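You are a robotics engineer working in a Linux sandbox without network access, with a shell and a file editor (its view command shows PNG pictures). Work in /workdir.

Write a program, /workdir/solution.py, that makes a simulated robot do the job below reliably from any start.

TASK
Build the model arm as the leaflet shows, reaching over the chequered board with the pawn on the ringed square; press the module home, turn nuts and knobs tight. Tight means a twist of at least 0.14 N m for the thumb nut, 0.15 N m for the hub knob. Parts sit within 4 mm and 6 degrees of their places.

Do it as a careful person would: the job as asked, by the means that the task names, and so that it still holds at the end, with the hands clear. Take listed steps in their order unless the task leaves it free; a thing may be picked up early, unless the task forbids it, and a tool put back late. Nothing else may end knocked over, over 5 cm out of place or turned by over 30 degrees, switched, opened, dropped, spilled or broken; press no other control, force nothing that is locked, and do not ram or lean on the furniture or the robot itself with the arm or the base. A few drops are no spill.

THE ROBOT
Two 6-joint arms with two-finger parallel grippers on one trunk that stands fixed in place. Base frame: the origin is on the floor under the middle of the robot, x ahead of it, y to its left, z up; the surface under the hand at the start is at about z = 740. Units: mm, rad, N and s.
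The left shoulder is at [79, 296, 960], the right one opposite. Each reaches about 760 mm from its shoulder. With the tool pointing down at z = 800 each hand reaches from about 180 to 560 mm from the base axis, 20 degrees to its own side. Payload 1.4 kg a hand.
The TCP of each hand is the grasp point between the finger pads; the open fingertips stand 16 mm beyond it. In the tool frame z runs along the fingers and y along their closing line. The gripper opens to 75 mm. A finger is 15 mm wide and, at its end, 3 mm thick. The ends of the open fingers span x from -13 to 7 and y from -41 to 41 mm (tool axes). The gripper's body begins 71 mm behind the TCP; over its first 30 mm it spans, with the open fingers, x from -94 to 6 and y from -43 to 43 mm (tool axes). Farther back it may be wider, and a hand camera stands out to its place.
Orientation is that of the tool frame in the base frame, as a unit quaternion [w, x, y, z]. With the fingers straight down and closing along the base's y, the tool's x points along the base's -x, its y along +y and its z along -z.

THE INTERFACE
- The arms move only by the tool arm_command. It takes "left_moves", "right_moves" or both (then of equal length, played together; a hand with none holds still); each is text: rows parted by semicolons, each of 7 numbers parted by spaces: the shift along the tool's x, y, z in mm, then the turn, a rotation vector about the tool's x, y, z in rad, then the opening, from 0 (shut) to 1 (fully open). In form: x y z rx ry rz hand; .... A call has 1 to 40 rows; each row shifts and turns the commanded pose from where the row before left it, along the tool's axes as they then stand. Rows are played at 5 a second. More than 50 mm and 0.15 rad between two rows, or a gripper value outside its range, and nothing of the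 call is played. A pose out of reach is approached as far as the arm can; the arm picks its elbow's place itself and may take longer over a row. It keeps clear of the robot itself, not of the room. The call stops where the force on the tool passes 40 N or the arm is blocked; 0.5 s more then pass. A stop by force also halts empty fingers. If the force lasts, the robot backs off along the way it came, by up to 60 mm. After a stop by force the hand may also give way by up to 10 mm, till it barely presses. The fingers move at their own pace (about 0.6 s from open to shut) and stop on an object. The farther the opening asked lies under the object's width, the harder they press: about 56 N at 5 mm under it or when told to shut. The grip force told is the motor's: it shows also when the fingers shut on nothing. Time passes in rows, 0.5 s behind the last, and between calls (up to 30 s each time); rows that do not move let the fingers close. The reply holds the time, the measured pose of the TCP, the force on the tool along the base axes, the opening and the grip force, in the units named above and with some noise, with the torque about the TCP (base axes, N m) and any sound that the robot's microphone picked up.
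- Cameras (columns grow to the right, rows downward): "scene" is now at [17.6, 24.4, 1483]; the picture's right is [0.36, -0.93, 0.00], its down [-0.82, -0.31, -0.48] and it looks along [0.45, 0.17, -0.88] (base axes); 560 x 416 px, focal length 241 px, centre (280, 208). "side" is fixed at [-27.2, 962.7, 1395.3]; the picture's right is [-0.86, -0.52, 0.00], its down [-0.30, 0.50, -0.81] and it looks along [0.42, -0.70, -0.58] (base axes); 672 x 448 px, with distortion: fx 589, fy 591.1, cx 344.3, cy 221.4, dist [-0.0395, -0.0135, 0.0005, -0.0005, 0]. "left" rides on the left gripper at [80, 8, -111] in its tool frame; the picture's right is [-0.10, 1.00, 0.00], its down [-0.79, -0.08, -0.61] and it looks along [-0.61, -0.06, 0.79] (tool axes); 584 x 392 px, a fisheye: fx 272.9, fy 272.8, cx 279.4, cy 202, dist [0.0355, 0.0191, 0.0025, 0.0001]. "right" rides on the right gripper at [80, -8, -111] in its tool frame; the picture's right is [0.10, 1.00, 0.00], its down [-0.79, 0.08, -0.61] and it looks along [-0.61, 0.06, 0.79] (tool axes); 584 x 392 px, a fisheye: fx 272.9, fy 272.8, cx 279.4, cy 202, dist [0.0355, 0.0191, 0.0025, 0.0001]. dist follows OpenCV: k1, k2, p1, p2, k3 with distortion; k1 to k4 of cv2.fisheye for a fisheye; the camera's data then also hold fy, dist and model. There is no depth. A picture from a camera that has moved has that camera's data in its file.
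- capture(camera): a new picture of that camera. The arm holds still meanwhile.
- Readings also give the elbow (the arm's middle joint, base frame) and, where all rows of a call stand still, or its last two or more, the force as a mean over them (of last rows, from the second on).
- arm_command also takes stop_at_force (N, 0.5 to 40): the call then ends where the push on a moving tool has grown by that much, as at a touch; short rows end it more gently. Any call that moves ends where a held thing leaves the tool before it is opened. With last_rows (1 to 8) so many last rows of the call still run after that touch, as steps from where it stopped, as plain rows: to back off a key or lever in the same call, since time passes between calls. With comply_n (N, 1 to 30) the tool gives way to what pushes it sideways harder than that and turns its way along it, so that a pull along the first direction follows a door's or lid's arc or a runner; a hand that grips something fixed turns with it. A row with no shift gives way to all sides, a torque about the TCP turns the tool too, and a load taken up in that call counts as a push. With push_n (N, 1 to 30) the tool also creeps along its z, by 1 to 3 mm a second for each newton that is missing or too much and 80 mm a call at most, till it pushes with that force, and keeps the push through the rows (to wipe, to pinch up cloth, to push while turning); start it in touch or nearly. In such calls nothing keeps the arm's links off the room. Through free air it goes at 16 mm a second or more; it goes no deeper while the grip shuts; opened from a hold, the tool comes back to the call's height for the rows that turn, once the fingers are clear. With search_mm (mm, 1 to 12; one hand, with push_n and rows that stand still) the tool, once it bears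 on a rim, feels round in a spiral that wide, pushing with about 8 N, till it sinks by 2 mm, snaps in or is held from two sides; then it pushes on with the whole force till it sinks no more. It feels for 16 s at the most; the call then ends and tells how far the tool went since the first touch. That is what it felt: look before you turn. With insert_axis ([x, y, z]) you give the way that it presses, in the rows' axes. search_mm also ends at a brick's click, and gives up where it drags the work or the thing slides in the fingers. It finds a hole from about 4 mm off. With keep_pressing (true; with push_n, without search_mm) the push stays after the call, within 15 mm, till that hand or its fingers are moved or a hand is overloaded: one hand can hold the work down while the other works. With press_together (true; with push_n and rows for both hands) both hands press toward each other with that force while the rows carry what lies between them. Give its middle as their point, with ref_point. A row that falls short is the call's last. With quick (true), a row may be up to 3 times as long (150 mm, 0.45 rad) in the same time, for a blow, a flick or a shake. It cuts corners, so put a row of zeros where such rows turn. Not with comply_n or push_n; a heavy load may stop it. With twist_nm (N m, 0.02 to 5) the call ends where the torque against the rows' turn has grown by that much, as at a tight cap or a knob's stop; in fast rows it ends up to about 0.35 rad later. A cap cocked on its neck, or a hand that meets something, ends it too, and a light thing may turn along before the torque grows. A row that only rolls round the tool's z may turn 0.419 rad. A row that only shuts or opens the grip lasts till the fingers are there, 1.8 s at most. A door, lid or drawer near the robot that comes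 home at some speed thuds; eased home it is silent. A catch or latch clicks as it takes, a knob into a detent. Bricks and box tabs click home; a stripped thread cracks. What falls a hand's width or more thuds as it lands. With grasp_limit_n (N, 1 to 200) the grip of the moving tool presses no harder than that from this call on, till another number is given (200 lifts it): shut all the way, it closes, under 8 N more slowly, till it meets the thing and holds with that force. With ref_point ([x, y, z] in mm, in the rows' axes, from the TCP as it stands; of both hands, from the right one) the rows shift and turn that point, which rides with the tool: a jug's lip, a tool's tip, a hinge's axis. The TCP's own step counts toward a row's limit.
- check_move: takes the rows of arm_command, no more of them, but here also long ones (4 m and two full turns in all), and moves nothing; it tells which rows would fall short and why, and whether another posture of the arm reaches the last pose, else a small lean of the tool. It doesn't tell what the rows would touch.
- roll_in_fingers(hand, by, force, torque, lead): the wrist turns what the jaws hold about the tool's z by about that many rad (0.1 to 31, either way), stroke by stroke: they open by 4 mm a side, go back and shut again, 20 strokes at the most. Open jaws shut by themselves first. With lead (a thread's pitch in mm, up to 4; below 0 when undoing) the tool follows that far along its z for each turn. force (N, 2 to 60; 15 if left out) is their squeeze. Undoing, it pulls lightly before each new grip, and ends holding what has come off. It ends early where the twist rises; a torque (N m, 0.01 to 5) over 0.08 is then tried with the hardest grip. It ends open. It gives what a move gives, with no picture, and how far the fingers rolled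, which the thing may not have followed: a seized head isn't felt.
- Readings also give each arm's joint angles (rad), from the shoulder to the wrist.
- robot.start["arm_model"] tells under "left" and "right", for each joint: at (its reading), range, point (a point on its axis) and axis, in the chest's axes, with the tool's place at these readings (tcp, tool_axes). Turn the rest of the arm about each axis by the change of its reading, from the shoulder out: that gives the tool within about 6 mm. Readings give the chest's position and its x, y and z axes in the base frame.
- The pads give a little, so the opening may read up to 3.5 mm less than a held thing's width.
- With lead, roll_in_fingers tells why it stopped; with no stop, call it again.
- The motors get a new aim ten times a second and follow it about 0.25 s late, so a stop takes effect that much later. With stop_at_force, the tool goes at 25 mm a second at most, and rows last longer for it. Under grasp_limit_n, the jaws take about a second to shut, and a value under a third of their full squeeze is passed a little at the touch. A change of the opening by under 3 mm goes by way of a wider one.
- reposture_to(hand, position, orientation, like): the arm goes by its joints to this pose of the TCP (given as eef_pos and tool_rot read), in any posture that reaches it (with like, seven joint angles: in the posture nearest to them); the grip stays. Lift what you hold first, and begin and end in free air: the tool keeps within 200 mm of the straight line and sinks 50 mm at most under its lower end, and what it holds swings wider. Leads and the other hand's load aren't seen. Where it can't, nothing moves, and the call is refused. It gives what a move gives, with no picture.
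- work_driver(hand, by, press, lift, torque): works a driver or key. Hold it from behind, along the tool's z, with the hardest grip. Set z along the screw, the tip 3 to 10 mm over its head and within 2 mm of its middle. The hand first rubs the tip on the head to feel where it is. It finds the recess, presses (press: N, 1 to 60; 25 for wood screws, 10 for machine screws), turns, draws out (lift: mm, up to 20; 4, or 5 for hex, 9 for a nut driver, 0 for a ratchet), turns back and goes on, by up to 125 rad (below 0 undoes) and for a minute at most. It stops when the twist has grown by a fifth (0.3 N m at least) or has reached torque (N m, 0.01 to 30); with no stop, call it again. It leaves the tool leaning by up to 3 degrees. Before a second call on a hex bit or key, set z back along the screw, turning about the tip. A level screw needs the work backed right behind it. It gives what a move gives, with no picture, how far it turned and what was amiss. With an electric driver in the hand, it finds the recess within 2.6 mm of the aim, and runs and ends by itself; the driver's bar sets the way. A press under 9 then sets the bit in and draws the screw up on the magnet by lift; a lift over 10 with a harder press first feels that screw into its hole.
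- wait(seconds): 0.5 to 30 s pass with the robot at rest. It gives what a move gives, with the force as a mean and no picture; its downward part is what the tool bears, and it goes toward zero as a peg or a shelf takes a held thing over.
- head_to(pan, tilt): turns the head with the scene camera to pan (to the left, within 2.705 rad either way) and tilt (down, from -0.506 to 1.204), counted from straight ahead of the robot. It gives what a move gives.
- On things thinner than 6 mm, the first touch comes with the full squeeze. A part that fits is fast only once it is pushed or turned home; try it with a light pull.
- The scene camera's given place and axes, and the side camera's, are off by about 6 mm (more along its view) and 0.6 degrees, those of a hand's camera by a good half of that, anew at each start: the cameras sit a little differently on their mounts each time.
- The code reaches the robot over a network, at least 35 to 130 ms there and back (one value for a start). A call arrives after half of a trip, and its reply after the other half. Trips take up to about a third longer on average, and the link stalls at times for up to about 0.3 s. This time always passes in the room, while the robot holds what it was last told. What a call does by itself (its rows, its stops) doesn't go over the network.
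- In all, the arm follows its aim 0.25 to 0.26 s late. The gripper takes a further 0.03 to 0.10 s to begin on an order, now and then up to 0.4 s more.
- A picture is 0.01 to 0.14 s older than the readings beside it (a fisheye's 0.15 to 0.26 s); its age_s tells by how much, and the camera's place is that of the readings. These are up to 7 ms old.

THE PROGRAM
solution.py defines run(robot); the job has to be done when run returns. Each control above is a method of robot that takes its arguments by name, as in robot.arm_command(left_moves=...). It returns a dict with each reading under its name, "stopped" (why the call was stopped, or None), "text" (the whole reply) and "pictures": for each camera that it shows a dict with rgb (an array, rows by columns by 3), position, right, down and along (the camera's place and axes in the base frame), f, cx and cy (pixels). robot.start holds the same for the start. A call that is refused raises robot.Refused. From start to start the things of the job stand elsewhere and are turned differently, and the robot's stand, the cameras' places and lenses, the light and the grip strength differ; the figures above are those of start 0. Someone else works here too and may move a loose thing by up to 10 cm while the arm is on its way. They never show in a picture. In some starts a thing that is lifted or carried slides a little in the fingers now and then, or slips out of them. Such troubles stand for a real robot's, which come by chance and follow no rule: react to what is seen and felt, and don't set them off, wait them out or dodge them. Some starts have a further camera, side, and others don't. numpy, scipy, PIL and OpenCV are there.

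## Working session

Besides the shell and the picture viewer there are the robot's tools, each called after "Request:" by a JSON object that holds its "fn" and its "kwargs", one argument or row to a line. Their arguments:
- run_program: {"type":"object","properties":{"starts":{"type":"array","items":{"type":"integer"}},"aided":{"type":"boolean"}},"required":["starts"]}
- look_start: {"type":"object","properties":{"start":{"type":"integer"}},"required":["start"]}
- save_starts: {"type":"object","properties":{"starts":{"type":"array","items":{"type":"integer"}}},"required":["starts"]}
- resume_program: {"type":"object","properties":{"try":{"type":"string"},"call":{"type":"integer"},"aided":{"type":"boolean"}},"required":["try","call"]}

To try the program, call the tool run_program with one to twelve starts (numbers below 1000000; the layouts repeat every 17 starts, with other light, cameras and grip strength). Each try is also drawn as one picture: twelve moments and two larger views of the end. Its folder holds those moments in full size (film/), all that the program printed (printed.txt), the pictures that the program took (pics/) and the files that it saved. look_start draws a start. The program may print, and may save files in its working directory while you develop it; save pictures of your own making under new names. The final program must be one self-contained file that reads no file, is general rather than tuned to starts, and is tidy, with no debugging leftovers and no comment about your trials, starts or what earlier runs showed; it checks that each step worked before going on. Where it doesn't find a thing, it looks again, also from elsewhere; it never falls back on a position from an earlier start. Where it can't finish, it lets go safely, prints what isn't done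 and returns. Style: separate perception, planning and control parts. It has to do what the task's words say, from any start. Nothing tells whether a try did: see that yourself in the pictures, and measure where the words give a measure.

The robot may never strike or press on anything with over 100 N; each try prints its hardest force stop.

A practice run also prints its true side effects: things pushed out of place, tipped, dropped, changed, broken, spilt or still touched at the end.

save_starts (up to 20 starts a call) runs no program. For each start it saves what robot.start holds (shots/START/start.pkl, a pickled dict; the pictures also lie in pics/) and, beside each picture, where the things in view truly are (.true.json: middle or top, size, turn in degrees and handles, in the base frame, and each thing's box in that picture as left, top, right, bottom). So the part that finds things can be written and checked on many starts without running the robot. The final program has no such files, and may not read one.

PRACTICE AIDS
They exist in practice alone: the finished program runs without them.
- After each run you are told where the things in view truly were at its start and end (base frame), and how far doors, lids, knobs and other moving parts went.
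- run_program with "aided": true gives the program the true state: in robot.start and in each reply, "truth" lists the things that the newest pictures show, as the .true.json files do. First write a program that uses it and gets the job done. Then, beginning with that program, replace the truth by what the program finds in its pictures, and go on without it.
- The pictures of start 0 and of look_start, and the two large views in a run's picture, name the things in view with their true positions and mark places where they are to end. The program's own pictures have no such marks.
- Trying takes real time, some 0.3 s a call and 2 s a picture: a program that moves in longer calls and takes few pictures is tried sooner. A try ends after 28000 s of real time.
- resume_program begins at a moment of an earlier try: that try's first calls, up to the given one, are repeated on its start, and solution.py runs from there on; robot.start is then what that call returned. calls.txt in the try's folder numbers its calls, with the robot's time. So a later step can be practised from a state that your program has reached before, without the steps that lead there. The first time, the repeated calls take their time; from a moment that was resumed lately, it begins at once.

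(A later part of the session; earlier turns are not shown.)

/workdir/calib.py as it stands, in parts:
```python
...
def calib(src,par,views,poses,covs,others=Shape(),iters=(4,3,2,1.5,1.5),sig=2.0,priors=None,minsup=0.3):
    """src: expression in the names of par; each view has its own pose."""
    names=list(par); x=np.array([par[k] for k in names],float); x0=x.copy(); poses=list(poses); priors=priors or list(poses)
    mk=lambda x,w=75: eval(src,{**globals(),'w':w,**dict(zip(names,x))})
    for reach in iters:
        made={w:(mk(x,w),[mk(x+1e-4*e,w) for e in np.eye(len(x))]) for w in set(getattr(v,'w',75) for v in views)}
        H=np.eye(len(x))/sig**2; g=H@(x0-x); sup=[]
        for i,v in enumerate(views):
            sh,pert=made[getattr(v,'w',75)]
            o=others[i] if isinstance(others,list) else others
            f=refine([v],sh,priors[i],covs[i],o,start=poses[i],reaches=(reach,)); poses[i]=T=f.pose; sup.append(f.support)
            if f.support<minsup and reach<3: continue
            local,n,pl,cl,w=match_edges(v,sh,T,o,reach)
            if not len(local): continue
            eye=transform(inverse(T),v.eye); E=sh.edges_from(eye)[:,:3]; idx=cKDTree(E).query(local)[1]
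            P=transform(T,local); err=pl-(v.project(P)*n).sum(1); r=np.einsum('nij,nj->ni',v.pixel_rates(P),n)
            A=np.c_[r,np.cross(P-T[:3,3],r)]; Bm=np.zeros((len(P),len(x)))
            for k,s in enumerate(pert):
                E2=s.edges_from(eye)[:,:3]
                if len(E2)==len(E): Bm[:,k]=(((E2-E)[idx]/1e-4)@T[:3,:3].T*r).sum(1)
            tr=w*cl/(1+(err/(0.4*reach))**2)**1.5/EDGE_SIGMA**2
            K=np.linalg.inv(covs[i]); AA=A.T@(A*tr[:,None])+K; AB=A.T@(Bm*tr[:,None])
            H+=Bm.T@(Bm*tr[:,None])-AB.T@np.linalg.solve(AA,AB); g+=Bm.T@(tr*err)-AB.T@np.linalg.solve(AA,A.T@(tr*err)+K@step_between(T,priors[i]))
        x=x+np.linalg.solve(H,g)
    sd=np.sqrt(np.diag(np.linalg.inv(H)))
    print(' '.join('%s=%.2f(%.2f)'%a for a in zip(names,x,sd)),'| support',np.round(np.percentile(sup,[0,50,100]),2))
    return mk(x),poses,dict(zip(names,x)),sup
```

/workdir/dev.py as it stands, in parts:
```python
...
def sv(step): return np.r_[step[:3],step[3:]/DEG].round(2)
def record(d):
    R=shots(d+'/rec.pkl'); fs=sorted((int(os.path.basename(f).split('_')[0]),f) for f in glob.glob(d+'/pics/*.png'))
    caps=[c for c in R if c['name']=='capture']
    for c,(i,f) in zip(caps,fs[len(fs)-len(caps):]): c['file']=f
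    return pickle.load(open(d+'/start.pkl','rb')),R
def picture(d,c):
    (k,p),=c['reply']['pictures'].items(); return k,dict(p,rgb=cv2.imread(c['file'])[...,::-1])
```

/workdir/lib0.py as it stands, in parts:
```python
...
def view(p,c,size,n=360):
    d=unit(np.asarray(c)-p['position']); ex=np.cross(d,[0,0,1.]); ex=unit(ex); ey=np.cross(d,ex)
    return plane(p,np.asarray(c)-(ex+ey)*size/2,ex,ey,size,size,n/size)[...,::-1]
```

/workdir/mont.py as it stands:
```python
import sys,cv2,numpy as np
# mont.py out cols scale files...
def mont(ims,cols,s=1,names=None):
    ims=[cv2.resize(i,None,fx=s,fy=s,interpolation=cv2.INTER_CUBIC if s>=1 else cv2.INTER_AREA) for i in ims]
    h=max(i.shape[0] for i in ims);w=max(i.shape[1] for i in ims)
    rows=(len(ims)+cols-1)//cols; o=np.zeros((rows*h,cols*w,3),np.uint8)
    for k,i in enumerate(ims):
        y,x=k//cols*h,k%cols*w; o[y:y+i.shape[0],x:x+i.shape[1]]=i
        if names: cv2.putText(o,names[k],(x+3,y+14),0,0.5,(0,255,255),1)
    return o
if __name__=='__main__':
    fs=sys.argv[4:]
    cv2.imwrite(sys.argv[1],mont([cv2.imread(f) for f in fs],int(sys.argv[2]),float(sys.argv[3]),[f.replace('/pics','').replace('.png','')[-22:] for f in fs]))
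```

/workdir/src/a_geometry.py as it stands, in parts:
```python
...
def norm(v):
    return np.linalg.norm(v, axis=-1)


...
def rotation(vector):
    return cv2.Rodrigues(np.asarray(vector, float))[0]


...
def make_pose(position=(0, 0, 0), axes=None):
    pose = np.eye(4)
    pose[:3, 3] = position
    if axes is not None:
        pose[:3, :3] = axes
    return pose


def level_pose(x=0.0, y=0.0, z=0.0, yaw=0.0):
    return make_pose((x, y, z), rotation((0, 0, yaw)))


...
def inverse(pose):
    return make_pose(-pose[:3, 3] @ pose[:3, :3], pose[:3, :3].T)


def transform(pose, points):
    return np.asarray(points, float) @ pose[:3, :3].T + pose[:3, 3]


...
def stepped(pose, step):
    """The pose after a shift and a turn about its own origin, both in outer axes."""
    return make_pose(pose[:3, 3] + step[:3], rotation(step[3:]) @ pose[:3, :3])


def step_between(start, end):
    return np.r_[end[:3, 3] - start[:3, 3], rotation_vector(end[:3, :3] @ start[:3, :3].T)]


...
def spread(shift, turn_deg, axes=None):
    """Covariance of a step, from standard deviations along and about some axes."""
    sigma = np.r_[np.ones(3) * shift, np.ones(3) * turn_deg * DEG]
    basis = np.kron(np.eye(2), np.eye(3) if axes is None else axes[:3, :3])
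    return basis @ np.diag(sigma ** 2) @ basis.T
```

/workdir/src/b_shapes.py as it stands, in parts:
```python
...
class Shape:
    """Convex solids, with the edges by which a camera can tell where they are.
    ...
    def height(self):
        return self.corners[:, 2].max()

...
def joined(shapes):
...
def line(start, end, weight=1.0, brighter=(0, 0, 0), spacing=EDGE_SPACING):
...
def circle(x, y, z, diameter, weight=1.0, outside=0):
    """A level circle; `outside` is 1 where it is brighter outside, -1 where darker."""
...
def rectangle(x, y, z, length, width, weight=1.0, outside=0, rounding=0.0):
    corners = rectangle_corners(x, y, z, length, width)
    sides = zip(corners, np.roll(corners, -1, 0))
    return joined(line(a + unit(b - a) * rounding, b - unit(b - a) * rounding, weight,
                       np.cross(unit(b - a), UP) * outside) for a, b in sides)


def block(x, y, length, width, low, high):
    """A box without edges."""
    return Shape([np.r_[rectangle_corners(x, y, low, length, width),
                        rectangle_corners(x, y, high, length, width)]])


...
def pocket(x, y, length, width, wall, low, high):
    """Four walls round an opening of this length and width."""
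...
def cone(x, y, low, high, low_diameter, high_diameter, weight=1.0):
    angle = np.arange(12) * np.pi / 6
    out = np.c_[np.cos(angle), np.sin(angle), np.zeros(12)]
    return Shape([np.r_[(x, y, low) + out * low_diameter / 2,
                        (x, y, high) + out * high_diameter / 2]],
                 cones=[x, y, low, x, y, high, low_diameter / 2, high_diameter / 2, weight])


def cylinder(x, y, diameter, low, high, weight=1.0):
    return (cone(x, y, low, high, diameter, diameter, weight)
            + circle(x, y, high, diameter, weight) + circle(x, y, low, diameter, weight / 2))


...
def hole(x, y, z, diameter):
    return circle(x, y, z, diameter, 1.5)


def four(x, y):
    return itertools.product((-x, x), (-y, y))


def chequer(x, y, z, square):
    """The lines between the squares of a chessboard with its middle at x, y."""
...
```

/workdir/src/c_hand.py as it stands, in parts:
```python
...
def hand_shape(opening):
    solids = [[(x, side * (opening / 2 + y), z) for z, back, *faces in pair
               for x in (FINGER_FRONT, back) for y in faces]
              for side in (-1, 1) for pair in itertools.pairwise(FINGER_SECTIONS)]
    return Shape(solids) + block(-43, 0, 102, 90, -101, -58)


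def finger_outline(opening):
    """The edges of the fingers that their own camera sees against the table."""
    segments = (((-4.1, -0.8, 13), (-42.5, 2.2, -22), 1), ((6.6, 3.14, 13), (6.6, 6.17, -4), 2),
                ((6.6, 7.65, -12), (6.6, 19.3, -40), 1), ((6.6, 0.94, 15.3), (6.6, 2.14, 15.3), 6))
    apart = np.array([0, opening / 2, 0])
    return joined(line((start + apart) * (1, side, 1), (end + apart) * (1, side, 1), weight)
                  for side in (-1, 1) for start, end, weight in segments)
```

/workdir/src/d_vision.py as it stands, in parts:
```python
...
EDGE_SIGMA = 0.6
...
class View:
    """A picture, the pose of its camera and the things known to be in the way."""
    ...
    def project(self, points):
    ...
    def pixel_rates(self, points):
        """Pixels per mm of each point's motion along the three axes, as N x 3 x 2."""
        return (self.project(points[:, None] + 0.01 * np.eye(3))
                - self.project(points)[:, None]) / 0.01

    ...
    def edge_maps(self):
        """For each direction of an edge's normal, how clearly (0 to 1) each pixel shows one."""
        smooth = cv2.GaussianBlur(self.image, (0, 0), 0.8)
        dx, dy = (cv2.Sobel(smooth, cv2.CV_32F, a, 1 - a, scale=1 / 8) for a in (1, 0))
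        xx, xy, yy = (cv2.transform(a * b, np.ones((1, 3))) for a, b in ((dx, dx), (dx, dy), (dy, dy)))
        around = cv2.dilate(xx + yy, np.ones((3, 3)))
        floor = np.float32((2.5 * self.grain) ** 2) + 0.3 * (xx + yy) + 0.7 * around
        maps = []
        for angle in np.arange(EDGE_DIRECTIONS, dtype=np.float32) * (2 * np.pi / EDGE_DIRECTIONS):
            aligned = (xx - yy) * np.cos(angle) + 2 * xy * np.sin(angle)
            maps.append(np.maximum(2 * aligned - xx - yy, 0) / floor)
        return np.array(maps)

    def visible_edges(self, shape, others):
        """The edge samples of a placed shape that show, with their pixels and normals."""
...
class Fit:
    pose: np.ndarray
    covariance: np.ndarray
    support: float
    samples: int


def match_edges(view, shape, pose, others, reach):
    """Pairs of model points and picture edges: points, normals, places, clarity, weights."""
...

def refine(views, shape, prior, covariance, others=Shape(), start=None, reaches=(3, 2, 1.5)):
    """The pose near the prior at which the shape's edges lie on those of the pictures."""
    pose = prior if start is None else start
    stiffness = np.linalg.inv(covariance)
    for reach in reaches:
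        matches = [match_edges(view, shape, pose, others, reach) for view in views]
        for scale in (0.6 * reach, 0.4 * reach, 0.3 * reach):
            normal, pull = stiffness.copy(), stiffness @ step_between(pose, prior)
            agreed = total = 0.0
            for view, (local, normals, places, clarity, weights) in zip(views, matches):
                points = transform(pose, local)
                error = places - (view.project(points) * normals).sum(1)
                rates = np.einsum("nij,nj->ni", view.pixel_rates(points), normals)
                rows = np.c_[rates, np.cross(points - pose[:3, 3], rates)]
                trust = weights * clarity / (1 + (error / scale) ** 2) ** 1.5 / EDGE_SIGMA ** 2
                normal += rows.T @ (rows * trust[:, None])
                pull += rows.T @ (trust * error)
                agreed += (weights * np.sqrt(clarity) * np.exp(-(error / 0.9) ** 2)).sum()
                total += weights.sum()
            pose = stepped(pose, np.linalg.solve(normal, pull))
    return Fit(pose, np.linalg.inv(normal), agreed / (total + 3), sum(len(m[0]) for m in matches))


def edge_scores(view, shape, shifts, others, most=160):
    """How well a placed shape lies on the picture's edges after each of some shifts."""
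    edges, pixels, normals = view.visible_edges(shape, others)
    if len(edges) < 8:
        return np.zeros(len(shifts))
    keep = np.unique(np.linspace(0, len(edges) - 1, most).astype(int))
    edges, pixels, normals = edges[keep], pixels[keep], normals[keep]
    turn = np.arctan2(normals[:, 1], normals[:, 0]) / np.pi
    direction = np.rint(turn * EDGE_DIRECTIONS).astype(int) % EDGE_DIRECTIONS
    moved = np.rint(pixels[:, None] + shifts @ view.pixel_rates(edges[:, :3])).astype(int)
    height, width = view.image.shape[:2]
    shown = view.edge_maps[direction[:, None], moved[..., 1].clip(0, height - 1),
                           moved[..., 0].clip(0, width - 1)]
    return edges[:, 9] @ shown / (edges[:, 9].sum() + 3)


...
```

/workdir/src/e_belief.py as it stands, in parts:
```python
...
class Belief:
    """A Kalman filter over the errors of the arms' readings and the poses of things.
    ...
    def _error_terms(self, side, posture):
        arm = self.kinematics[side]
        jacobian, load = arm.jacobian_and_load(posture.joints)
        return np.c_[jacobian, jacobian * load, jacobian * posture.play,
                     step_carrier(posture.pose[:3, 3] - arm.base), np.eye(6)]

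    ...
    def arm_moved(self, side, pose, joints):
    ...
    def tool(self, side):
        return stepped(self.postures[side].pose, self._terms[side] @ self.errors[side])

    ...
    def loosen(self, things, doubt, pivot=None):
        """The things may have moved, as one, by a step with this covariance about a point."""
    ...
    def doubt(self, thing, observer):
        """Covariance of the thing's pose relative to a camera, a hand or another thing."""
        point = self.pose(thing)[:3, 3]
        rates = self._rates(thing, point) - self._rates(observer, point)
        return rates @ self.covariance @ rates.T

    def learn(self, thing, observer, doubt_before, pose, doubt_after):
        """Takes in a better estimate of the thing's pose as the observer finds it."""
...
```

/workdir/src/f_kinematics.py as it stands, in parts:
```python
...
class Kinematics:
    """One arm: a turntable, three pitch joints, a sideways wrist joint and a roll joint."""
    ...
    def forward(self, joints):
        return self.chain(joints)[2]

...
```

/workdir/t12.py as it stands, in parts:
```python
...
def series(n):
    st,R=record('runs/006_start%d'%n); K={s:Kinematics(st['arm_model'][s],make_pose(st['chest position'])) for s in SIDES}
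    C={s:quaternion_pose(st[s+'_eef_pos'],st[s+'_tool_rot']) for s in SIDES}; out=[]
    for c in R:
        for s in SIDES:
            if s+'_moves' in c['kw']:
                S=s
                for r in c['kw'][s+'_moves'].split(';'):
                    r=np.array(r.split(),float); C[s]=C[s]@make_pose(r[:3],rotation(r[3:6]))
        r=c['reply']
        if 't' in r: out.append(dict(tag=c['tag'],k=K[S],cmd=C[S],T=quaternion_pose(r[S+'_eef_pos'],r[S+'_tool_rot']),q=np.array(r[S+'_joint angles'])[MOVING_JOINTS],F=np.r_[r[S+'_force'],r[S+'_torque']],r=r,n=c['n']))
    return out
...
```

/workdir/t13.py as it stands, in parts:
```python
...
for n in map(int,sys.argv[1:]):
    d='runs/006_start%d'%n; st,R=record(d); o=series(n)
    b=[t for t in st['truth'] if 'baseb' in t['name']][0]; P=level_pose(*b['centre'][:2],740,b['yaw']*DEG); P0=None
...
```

View /workdir/v/a.png

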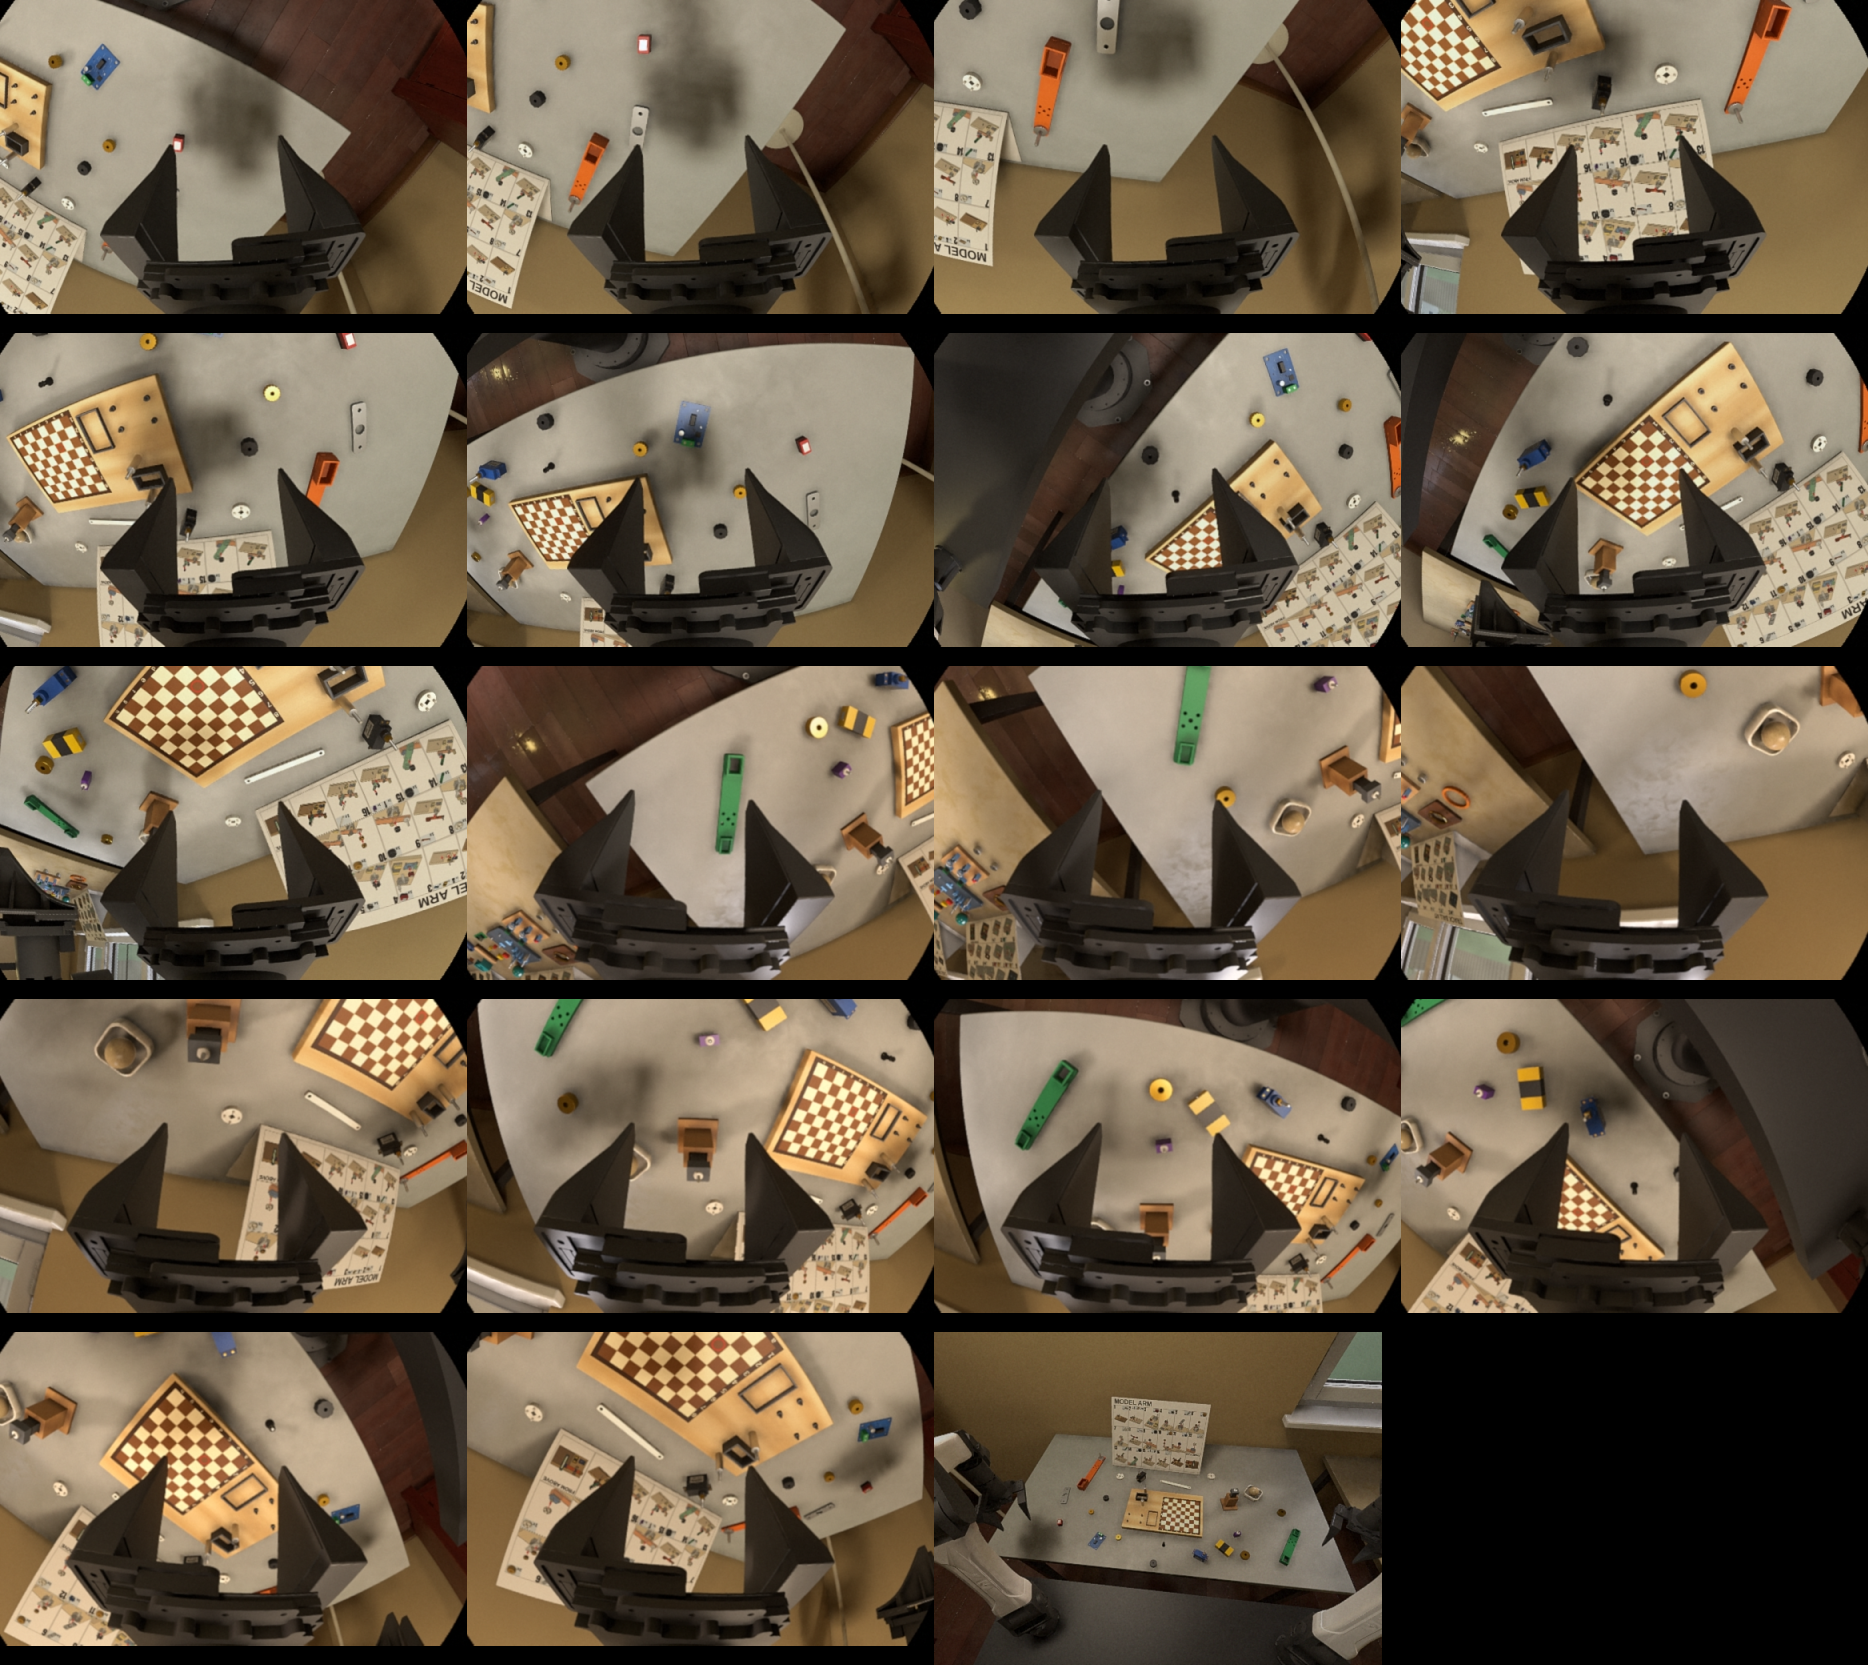

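```bash
cd /workdir && cat > src/c_kit.py <<'EOF'
@dataclass(frozen=True)
class Grip:
    """Two faces to hold a part by: their middle, the line between them and the tips' height."""
    x: float
    y: float
    across: str
    width: float
    tip: float
    cost: float = 0.0


@dataclass(eq=False)
class Kind:
    """A kind of part; `turns` is how often it looks the same in a full turn."""
    shape: Shape
    turns: int
    colour: tuple
    grips: tuple = ()


def hub_holes(z):
    return hole(0, 0, z, 5.5) + joined(hole(x, y, z, 4.6) for x, y in four(8.45, 8.45))


ROUND = 24
SHOULDER_X, SHOULDER_Y, POST_Y = -90.15, 47.1, 33.0
BASEBOARD = Kind(
    box(0, 0, 309.4, 189.4, 0, 17.6, 0.5) + chequer(67, -11, 18.1, 18)
    + rectangle(67, -11, 18.1, 157.6, 157.6, outside=1)
    + pocket(SHOULDER_X - 10, SHOULDER_Y, 43.3, 23.3, 2.65, 18, 37.9)
    + pocket(-42.1, -45, 33.3, 59.4, 2.75, 18, 24.4)
    + joined(cylinder(SHOULDER_X, SHOULDER_Y + y, 11.8, 18, 53)
             + pin(SHOULDER_X, SHOULDER_Y + y, 4.9, 53, 74) for y in (-POST_Y, POST_Y))
    + joined(cylinder(x - 110.2, y - 53, 7.7, 18, 22.1) + pin(x - 110.2, y - 53, 4, 22.1, 30)
             for x, y in four(26, 16)),
    1, (1.3, 0.95, 0.6))
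PAWN = Kind(
    cone(0, 0, 0, 3, 13.6, 13.6) + circle(0, 0, 0.5, 13.6) + cone(0, 0, 4, 14, 10.4, 5.4)
    + cone(0, 0, 14.3, 16, 8.8, 8.8, 0.5) + cone(0, 0, 19, 22.5, 8.6, 8.6)
    + cone(0, 0, 22.5, 25, 8, 4, 0.3) + circle(0, 0, 21.8, 8.4),
    ROUND, (0.3, 0.3, 0.3), (Grip(0, 0, "y", 9, 10),))
BATTERY = Kind(
    box(0, 0, 31.8, 57.6, 0, 18.3) + joined(line((-15, y, 18.3), (15, y, 18.3)) for y in (-11.7, 11.7)),
    2, (1.0, 0.8, 0.4), (Grip(0, 0, "x", 32, 9), Grip(0, 0, "y", 58, 9, 0.2)))
DRIVER_BOARD = Kind(
    box(0, 0, 61.7, 41.7, 0, 1.8, rounding=2) + joined(hole(x, y, 1.8, 5) for x, y in four(26, 16))
    + box(8, 0, 15.5, 7.7, 1.8, 8.4) + box(-24.3, 0, 8.8, 17.8, 1.8, 14.8)
    + cylinder(-12, 12, 7.2, 1.8, 13.2),
    1, (0.4, 0.55, 0.8), (Grip(8, 0, "y", 8, 3), Grip(8, 0, "x", 16, 3)))
MODULE = Kind(
    box(0, 0, 21.8, 14.5, 6.5, 17.5) + box(0, 0, 22, 14.6, 0, 6.5) + rectangle(0, 0, 17.5, 14, 10),
    2, (1.0, 0.6, 0.6), (Grip(0, 0, "y", 15, 6), Grip(0, 0, "x", 22, 6, 0.1)))
SERVO_SHAPE = (
    box(0, 0, 39.8, 20, 0, 34.6) + box(0, 0, 53.9, 17.8, 24, 26.2) + cylinder(10, 0, 15.5, 34.6, 42.3)
    + box(10, 0, 7.8, 7.8, 42.3, 49.8) + pin(10, 0, 5, 49.8, 72, 2)
    + joined(circle(x, y, 26.2, 3.1) for x, y in four(23.6, 4.8)))
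SERVO_GRIPS = (Grip(0, 0, "y", 20, 22.5), Grip(0, 0, "x", 40, 27.5, 0.3))
SHOULDER_SERVO = Kind(SERVO_SHAPE, 1, (0.3, 0.3, 0.3), SERVO_GRIPS)
ELBOW_SERVO = Kind(SERVO_SHAPE, 1, (0.3, 0.4, 0.7), SERVO_GRIPS)
CLAMP_BAR = Kind(
    box(0, 0, 24.6, 87.4, 0, 6.7, rounding=5) + hole(0, 0, 6.7, 17.1)
    + hole(0, -POST_Y, 6.7, 5.75) + hole(0, POST_Y, 6.7, 5.75),
    2, (1.0, 1.0, 1.0), (Grip(0, 0, "x", 25, 1.2),))
THUMB_NUT = Kind(cylinder(0, 0, 20.4, 0, 11.4) + hole(0, 0, 11.4, 4.9),
                 ROUND, (1.0, 0.7, 0.25), (Grip(0, 0, "y", 21, 2.5),))
HORN = Kind(
    cylinder(0, 0, 33.2, 0, 8.7) + rectangle(0, 0, 8.7, 7.75, 7.75, 3)
    + joined(pin(x, y, 4.2, 8.7, 15) for x, y in four(8.45, 8.45)),
    4, (1.2, 1.2, 1.2), (Grip(0, 0, "any", 33.5, 1.5),))
UPPER_ARM = Kind(
    box(34, 0, 220, 31, 0, 7.1, rounding=4) + pocket(119.7, 0, 43, 23, 2.7, 7.1, 26.9) + hub_holes(7.1)
    + cylinder(-57.9, 0, 29.2, 7.1, 11.2) + pin(-57.9, 0, 7.7, 11.2, 47),
    1, (1.3, 0.55, 0.25), (Grip(0, 0, "y", 31, 1.2), Grip(18, 0, "y", 31, 1.2, 0.3)))
HUB_KNOB = Kind(cylinder(0, 0, 25.1, 0, 13.5) + hole(0, 0, 13.5, 5),
                ROUND, (0.35, 0.35, 0.35), (Grip(0, 0, "y", 25, 2.5),))
COUNTERWEIGHT = Kind(cylinder(0, 0, 29.8, 0, 14.7) + hole(0, 0, 14.7, 8.1),
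                     ROUND, (1.0, 0.75, 0.3), (Grip(0, 0, "y", 30, 2.5),))
FOREARM = Kind(
    box(19.5, 0, 162, 28.8, 0, 7.1, rounding=4) + pocket(84.9, 0, 23.4, 17.5, 2.6, 7.1, 17.3)
    + pocket(-44.9, 0, 25.8, 14.9, 2, 7.1, 16.1) + hub_holes(7.1),
    1, (0.35, 0.8, 0.55), (Grip(0, 0, "y", 29, 1.2), Grip(18, 0, "y", 29, 1.2, 0.3)))
MODEL_GRIPPER = Kind(
    box(0, 0, 27.6, 21.7, 74.1, 87.2) + box(0, 0, 20.1, 15.3, 45, 74.1) + block(0, 0, 20, 14, 0, 45)
    + cylinder(0, 0, 10.9, 87.2, 90.3) + pin(0, 0, 4, 90.3, 102),
    2, (0.35, 0.35, 0.35), (Grip(0, 0, "y", 22, 76), Grip(0, 0, "x", 28, 76)))
STAND_SHAPE = box(0, 0, 60, 60.5, 0, 4.5) + pocket(0, 0, 24.8, 18.6, 7.1, 4.5, 59)
STAND_FLOOR = 8.0
LOADED_STAND = Kind(STAND_SHAPE + MODEL_GRIPPER.shape.at(level_pose(z=STAND_FLOOR)), 2, (0.9, 0.6, 0.35))
FINGER_SERVO = Kind(
    box(0, 0, 22.9, 11.9, 0, 22.4) + cylinder(0, 0, 10.8, 22.4, 25.4) + pin(0, 0, 3.9, 25.4, 37),
    2, (0.6, 0.4, 0.7), (Grip(0, 0, "y", 12, 11.5), Grip(0, 0, "x", 23, 11.5, 0.1)))
PUSH_ROD = Kind(
    box(0, 0, 142, 12, 0, 6.6, rounding=3) + hole(-65, 0, 6.6, 4.8) + hole(65, 0, 6.6, 4.8),
    2, (1.3, 1.3, 1.3), (Grip(0, 0, "y", 12, 1.2),))


@dataclass(eq=False)
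class Step:
    """A part and its seat on an earlier one, which it first meets `entry` above the seat."""
    name: str
    kind: Kind
    base: str
    seat: np.ndarray
    entry: float
    press: float = 0.0
    twist: float = 0.0


BOARD = "baseboard"
STEPS = (
    Step("pawn", PAWN, BOARD, level_pose(40, -38, 18), 0),
    Step("battery", BATTERY, BOARD, level_pose(-42.1, -45, 18), 6.5),
    Step("driver board", DRIVER_BOARD, BOARD, level_pose(-110.2, -53, 22.1), 8),
    Step("module", MODULE, "driver board", level_pose(8, 0, 2), 6.5, press=20),
    Step("shoulder servo", SHOULDER_SERVO, BOARD, level_pose(SHOULDER_X - 10, SHOULDER_Y, 18), 20),
    Step("clamp bar", CLAMP_BAR, BOARD, level_pose(SHOULDER_X, SHOULDER_Y, 53), 21),
    Step("first thumb nut", THUMB_NUT, BOARD, level_pose(SHOULDER_X, SHOULDER_Y + POST_Y, 60), 14,
         twist=0.14),
    Step("second thumb nut", THUMB_NUT, BOARD, level_pose(SHOULDER_X, SHOULDER_Y - POST_Y, 60), 14,
         twist=0.14),
    Step("shoulder horn", HORN, "shoulder servo", level_pose(10, 0, 42.4), 29.6),
    Step("upper arm", UPPER_ARM, "shoulder servo", level_pose(10, 0, 51.3), 20.7),
    Step("shoulder knob", HUB_KNOB, "shoulder servo", level_pose(10, 0, 58.4), 13.6, twist=0.15),
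    Step("first counterweight", COUNTERWEIGHT, "upper arm", level_pose(-57.9, 0, 11.2), 35.8),
    Step("second counterweight", COUNTERWEIGHT, "upper arm", level_pose(-57.9, 0, 26.1), 20.9),
    Step("elbow servo", ELBOW_SERVO, "upper arm", level_pose(119.7, 0, 7.1), 20),
    Step("elbow horn", HORN, "elbow servo", level_pose(10, 0, 42.4), 29.6),
    Step("forearm", FOREARM, "elbow servo", level_pose(10, 0, 51.3, -90 * DEG), 20.7),
    Step("elbow knob", HUB_KNOB, "elbow servo", level_pose(10, 0, 58.4), 13.6, twist=0.15),
    Step("model gripper", MODEL_GRIPPER, "forearm", level_pose(84.9, 0, -56.8), 74.1),
    Step("finger servo", FINGER_SERVO, "forearm", level_pose(-44.9, 0, 7.1), 9),
    Step("push rod", PUSH_ROD, "forearm", level_pose(20, 0, 33.2), 11.5),
)

LEAFLET_SHAPE = (box(149, 0, 298, 422, -3, 0, 0) + rectangle(149, 0, 0, 298, 422)).at(
    make_pose(axes=rotation((0, -64 * DEG, 0))))
EOF
python3 - <<'EOF'
s=open('src/d_vision.py').read()
s=s[:s.index('def edge_scores')]+'''def step_rates(view, points, pivot):
    """Pixels per unit of a step about a pivot, for each point, as N x 6 x 2."""
    rates = view.pixel_rates(points)
    return np.concatenate([rates, np.cross((points - pivot)[..., None], rates, axis=1)], 1)


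def search(view, shape, pose, covariance, others, count=2, points=110):
    """Rough poses within the doubt at which the shape lies on edges, with their scores."""
    edges, pixels, normals = view.visible_edges(shape.at(pose), others)
    if len(edges) < 10:
        return []
    weight = np.cumsum(edges[:, 9])
    keep = np.searchsorted(weight, (np.arange(points) + 0.5) / points * weight[-1])
    root = np.linalg.cholesky(covariance)
    motion = np.einsum("ik,nij->kjn", root, step_rates(view, edges[keep, :3], pose[:3, 3]))
    axes, sizes, modes = np.linalg.svd(motion.reshape(6, -1) / np.sqrt(points), full_matrices=False)
    modes = (modes * np.sqrt(points)).astype(np.float32)
    maps = view.edge_maps
    turn = np.arctan2(normals[keep, 1], normals[keep, 0]) / np.pi
    layer = np.rint(turn * len(maps)).astype(np.int32) % len(maps) * maps[0].size
    origin = pixels[keep].T.ravel().astype(np.float32) + 0.5

    def scores_of(trials):
        column, row = np.split((origin + trials.astype(np.float32) @ modes).astype(np.int32), 2, 1)
        return maps.take(layer + row * maps.shape[2] + column, mode="clip").mean(1) / 255

    random = np.random.default_rng(0)
    matter = sizes > 0.6
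    number = int(np.clip(12 * np.prod(np.maximum(1.6 * sizes, 1)), 150, 24000))
    trials = random.normal(size=(number, 6)) * 1.25 * sizes * matter
    for scatter in (1.3, 0.7, 0):
        scores = np.concatenate([scores_of(part) for part in np.array_split(trials, 8)])
        order = np.argsort(0.003 * ((trials / sizes) ** 2).sum(1) - scores)[:200]
        leaders = []
        while len(order) and len(leaders) < 12:
            leaders.append(order[0])
            order = order[norm(trials[order] - trials[order[0]]) > 3]
        offspring = random.normal(size=(len(leaders), min(number // 8, 90), 6)) * scatter * matter
        offspring[:, 0] = 0
        best, trials = trials[leaders], (trials[leaders][:, None] + offspring).reshape(-1, 6)
    return [(score, stepped(pose, root @ axes @ (trial / sizes)))
            for score, trial in zip(scores[leaders], best[:count])]


def locate(view, shape, pose, covariance, others=Shape(), count=2):
    """The best fit of a shape that lies within the doubt about its pose."""
    starts = [pose] + [start for _, start in search(view, shape, pose, covariance, others, count)]
    fits = []
    for start in starts:
        corners = view.project(transform(start, shape.corners))
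        if all(norm(view.project(transform(fit.pose, shape.corners)) - corners).mean() > 1.5
               for fit in fits):
            fits.append(refine(view, shape, pose, covariance, others, start))
    return max(fits, key=lambda fit: fit.support - 0.002 * fit.surprise)
'''
a=s.index('def refine');b=s.index('def step_rates')
s=s[:a]+'''def refine(view, shape, prior, covariance, others=Shape(), start=None, reaches=(3, 2, 1.5)):
    """The pose near the prior at which the shape's edges lie on those of the picture."""
    pose = prior if start is None else start
    stiffness = np.linalg.inv(covariance)
    for reach in reaches:
        local, normals, places, clarity, weights = match_edges(view, shape, pose, others, reach)
        rows = np.einsum("nij,nj->ni", step_rates(view, transform(pose, local), pose[:3, 3]), normals)
        for scale in (0.6 * reach, 0.4 * reach, 0.3 * reach):
            error = places - (view.project(transform(pose, local)) * normals).sum(1)
            trust = weights * clarity / (1 + (error / scale) ** 2) ** 1.5 / EDGE_SIGMA ** 2
            normal = stiffness + rows.T @ (rows * trust[:, None])
            pull = stiffness @ step_between(pose, prior) + rows.T @ (trust * error)
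            pose = stepped(pose, np.linalg.solve(normal, pull))
    support = (weights * np.sqrt(clarity) * np.exp(-(error / 0.9) ** 2)).sum() / (weights.sum() + 3)
    step = step_between(prior, pose)
    return Fit(pose, np.linalg.inv(normal), support, len(local), step @ stiffness @ step)


'''+s[b:]
s=s.replace("    samples: int\n","    samples: int\n    surprise: float\n")
s=s.replace("""            maps.append(np.maximum(2 * aligned - xx - yy, 0) / floor)
        return np.array(maps)""","""            maps.append(cv2.convertScaleAbs(np.maximum(2 * aligned - xx - yy, 0) / floor, alpha=255))
        return np.array(maps)""").replace("how clearly (0 to 1) each pixel","how clearly (0 to 255) each pixel")
open('src/d_vision.py','w').write(s)
s=open('calib.py').read().replace("refine([v],","refine(v,"); open('calib.py','w').write(s)
EOF
cat > t15.py <<'EOF'
from dev import *
np.set_printoptions(precision=1)
for n in map(int,sys.argv[1:]):
    t0=time.time()
    d='runs/006_start%d'%n; st,R=record(d)
    K={s:Kinematics(st['arm_model'][s],make_pose(st['chest position'])) for s in SIDES}; W=Belief(K)
    def feed(r):
      for s in SIDES:
        q=np.array(r[s+'_joint angles'])[MOVING_JOINTS]; W.arm_moved(s,make_pose(r[s+'_eef_pos'],K[s].forward(q)[:3,:3]),q)
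    feed(st)
    for s in SIDES:
        v=View(st['pictures'][s]); T=W.tool(s)
        f=locate(v,finger_outline(75),T,spread([2.5,2.5,4],.35,v.pose),count=4); print('%.2f'%f.support,sv(step_between(T,f.pose)),end=' ')
        W.put(s+'cam',T@inverse(f.pose)@v.pose,spread(.01,.01),s,s); W.loosen([s+'cam'],spread(.5,.3),T[:3,3])
    b=[t for t in st['truth'] if 'baseb' in t['name']][0]
    W.put('b',level_pose(*b['centre'][:2],740,b['yaw']*DEG),spread([.3,.3,.01],[.01,.01,.3])); V=[]; print()
    for c in R:
        if c['tag']not in('scene','survey'): break
        if c['name']!='capture': feed(c['reply']); continue
        s,p=picture(d,c)
        if s=='scene': continue
        v=View(p,W.pose(s+'cam')); v.hand=hand_shape(75).at(W.tool(s)); V.append((s,p,W.postures[s]))
        D=W.doubt('b',s+'cam')+spread(.15,.05); T=W.pose('b')
        f=locate(v,BASEBOARD.shape,T,D,count=3)
        ok=f.support>.6 and f.samples>(250 if D[0,0]>9 else 100)
        if ok: W.learn('b',s+'cam',D,f.pose,f.covariance)
        print('%s%.2f/%d/%.0f%s'%(s[0],f.support,f.samples,norm(step_between(T,f.pose)[:3]),'' if ok else '!'),end=' ')
    out=[]
    for s,p,po in V:
        e=W.errors[s].copy(); e[-6:]=0; T=stepped(po.pose,W._error_terms(s,po)@e); out.append((p,T@W.poses[s+'cam'],T))
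    pickle.dump((out,W.pose('b')),open('v/survey%d.pkl'%n,'wb')); print('%.1fs'%(time.time()-t0))
EOF
python3 t15.py 0 1 2 3 4 5 6 7 8 9 10 11
```

```text
Traceback (most recent call last):
  File "/workdir/t15.py", line 13, in <module>
    f=locate(v,finger_outline(75),T,spread([2.5,2.5,4],.35,v.pose),count=4); print('%.2f'%f.support,sv(step_between(T,f.pose)),end=' ')
  File "/workdir/src/d_vision.py", line 188, in locate
    corners = view.project(transform(start, shape.corners))
                                            ^^^^^^^^^^^^^
  File "/workdir/src/b_shapes.py", line 36, in corners
    return np.concatenate(self.solids)
           ~~~~~~~~~~~~~~^^^^^^^^^^^^^
ValueError: need at least one array to concatenate
```

```bash
cd /workdir && python3 - <<'EOF'
s=open('src/d_vision.py').read()
s=s.replace("""    fits = []
    for start in starts:
        corners = view.project(transform(start, shape.corners))
        if all(norm(view.project(transform(fit.pose, shape.corners)) - corners).mean() > 1.5
               for fit in fits):""","""    marks, fits = shape.edges[::5, :3], []
    for start in starts:
        pixels = view.project(transform(start, marks))
        if all(norm(view.project(transform(fit.pose, marks)) - pixels).mean() > 1.2 for fit in fits):""")
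open('src/d_vision.py','w').write(s)
EOF
python3 t15.py 0 1 2 3 4 5 6 7 8 9 10 11 | sed 's/  */ /g'
```

```text
0.94 [-2.3 1.8 2.3 -0.6 -0.1 0.3] 0.91 [-1.3 -1.3 0.1 0.2 -0.2 0. ] 
l0.79/1385/14 r0.00/0/0! l0.74/756/1 r0.00/0/0! l0.74/19/2! r0.00/0/0! l0.93/172/5! r0.94/267/11 l0.82/1376/3 r0.90/1100/3 l0.76/1253/1 r0.86/1570/3 l0.78/1272/1 l0.85/1141/1 l0.94/108/1 r0.93/186/1 r0.94/690/1 r0.84/1461/1 2.2s
0.91 [ 1.7 -2. 4.2 -0. -0.5 -0.3] 0.90 [-1.1 -0.1 1.3 -0.2 -0.5 0. ] 
l0.83/1375/6 r0.00/0/0! l0.93/350/2 r0.00/0/0! l0.73/46/1! r0.00/0/0! l0.95/392/4 r0.88/452/16 l0.85/1280/3 r0.83/949/3 l0.75/1062/2 r0.76/1389/3 l0.84/1182/1 l0.86/1035/1 l0.94/321/1 r0.65/37/2! r0.80/891/2 r0.78/1444/1 1.8s
0.93 [ 6. -0.2 -3.3 -0.2 -0.2 -0. ] 0.92 [-6.6 -1.3 3.9 -0. -0.2 0.1] 
l0.77/758/5 r0.91/331/7 l0.76/138/1! r0.67/36/1! l0.00/0/0! r0.00/0/0! l0.87/925/10 r0.84/936/10 l0.83/1497/2 r0.81/1516/2 l0.88/918/3 r0.78/1189/4 l0.82/785/2 l0.87/1437/2 l0.93/835/0 r0.92/137/2 r0.79/1255/3 r0.77/1217/1 1.9s
0.92 [-1.3 -2.2 3. 0.2 -0.1 -0.2] 0.89 [ 2.9 0.8 1.7 -0.2 0. 0.1] 
l0.72/1259/8 r0.00/0/0! l0.70/629/4 r0.00/0/0! l0.00/0/0! r0.00/0/0! l0.90/70/2! r0.91/152/7! l0.82/1178/3 r0.93/752/11 l0.72/1326/1 r0.86/1534/3 l0.71/1343/1 l0.78/761/1 l0.84/31/1! r0.93/182/8! r0.91/827/6 r0.82/1443/1 2.2s
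0.93 [-0.4 -1.4 1.7 0.1 -0. -0.5] 0.78 [-4.4 -1.5 -3.5 -0.1 0.1 -0.1] 
l0.82/1213/10 r0.46/41/50! l0.77/845/2 r0.00/0/0! l0.76/34/2! r0.00/0/0! l0.93/452/2 r0.86/382/38 l0.87/1452/1 r0.81/1087/5 l0.78/1066/2 r0.80/1543/1 l0.84/1234/1 l0.90/1321/1 l0.96/207/0 r0.84/142/5 r0.91/651/1 r0.79/1464/1 2.3s
0.91 [ 0.9 -1.4 -1.3 -0.2 0.1 -0.1] 0.89 [ 3.9 3.8 -2.8 -0.1 -0.1 0.1] 
l0.71/443/27 r0.87/475/19 l0.73/114/4! r0.72/132/0! l0.00/0/0! r0.00/0/0! l0.78/1257/22 r0.78/1479/7 l0.81/1241/4 r0.78/1496/1 l0.87/561/1 r0.69/929/1 l0.73/683/1 l0.80/1333/1 l0.85/1154/1 r0.83/193/2 r0.77/1136/1 r0.77/1437/1 1.8s
0.92 [ 2.8 2.2 1.4 -0.3 -0.1 0.3] 0.91 [ 1.5 1.3 -4.3 -0.2 -0.1 -0.1] 
l0.71/1168/18 r0.58/24/96! l0.71/543/4 r0.00/0/0! l0.00/0/0! r0.00/0/0! l0.83/233/6! r0.87/464/15 l0.81/1449/6 r0.86/1413/4 l0.78/1326/3 r0.87/1551/1 l0.79/1257/2 l0.82/1350/1 l0.93/194/4 r0.95/259/5 r0.90/908/2 r0.84/1357/0 1.7s
0.88 [ 0.5 -2.2 0.4 0.2 -0.4 -0.2] 0.90 [-1.2 -2.9 1.8 0. 0. -0.1] 
l0.64/955/11 r0.89/371/29 l0.66/254/2 r0.69/32/4! l0.00/0/0! r0.00/0/0! l0.83/540/8 r0.88/796/19 l0.76/1470/3 r0.83/1544/4 l0.76/1077/2 r0.84/1349/1 l0.73/840/1 l0.77/1422/1 l0.88/563/0 r0.93/220/2 r0.86/1154/1 r0.83/1209/1 1.7s
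0.92 [-3.3 -0.2 3.6 -0.2 -0.3 -0. ] 0.90 [ 1.2 0.8 0.8 -0.3 0.1 0. ] 
l0.79/136/26! r0.92/472/25 l0.33/22/6! r0.84/114/1! l0.00/0/0! r0.00/0/0! l0.87/956/14 r0.79/1033/7 l0.85/1357/2 r0.80/1563/2 l0.91/769/1 r0.75/1096/1 l0.71/240/4 l0.84/1385/1 l0.88/1190/0 r0.85/402/1 r0.78/1437/1 r0.78/1222/0 1.8s
0.89 [ 1.1 -0.6 -1.4 -0.1 -0.5 0. ] 0.91 [-1.9 0.9 -1.7 -0.6 -0.3 0.3] 
l0.75/1069/44 r0.90/406/43 l0.78/440/8 r0.70/50/3! l0.60/14/8! r0.00/0/0! l0.88/1133/17 r0.81/941/10 l0.30/1318/7! r0.79/1583/2 l0.87/638/13 r0.78/1258/1 l0.74/478/3 l0.84/1415/5 l0.80/1128/3 r0.90/102/1 r0.79/1147/1 r0.78/1303/0 1.8s
0.92 [-4.3 -3.6 1. 0. -0.1 -0.3] 0.91 [-1.9 -2.9 3.4 -0.1 -0.5 0.3] 
l0.79/227/19! r0.92/604/29 l0.00/0/0! r0.83/116/3! l0.00/0/0! r0.00/0/0! l0.92/416/5 r0.84/591/13 l0.84/1402/3 r0.80/1511/2 l0.87/1117/2 r0.79/1363/1 l0.71/602/4 l0.83/1421/0 l0.94/720/0 r0.79/749/1 r0.80/1436/0 r0.75/817/1 1.9s
0.90 [ 0.1 2.6 2.9 0. -0. -0.1] 0.89 [ 6.3 0.4 -2. 0. -0.1 -0.1] 
l0.72/1148/17 r0.69/59/11! l0.66/772/3 r0.00/0/0! l0.66/36/2! r0.00/0/0! l0.83/539/2 r0.87/909/4 l0.72/1548/1 r0.86/1579/8 l0.73/1036/1 r0.86/1483/3 l0.76/1196/2 l0.79/1382/1 l0.90/279/0 r0.95/252/3 r0.86/1220/2 r0.84/1434/2 1.9s
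```

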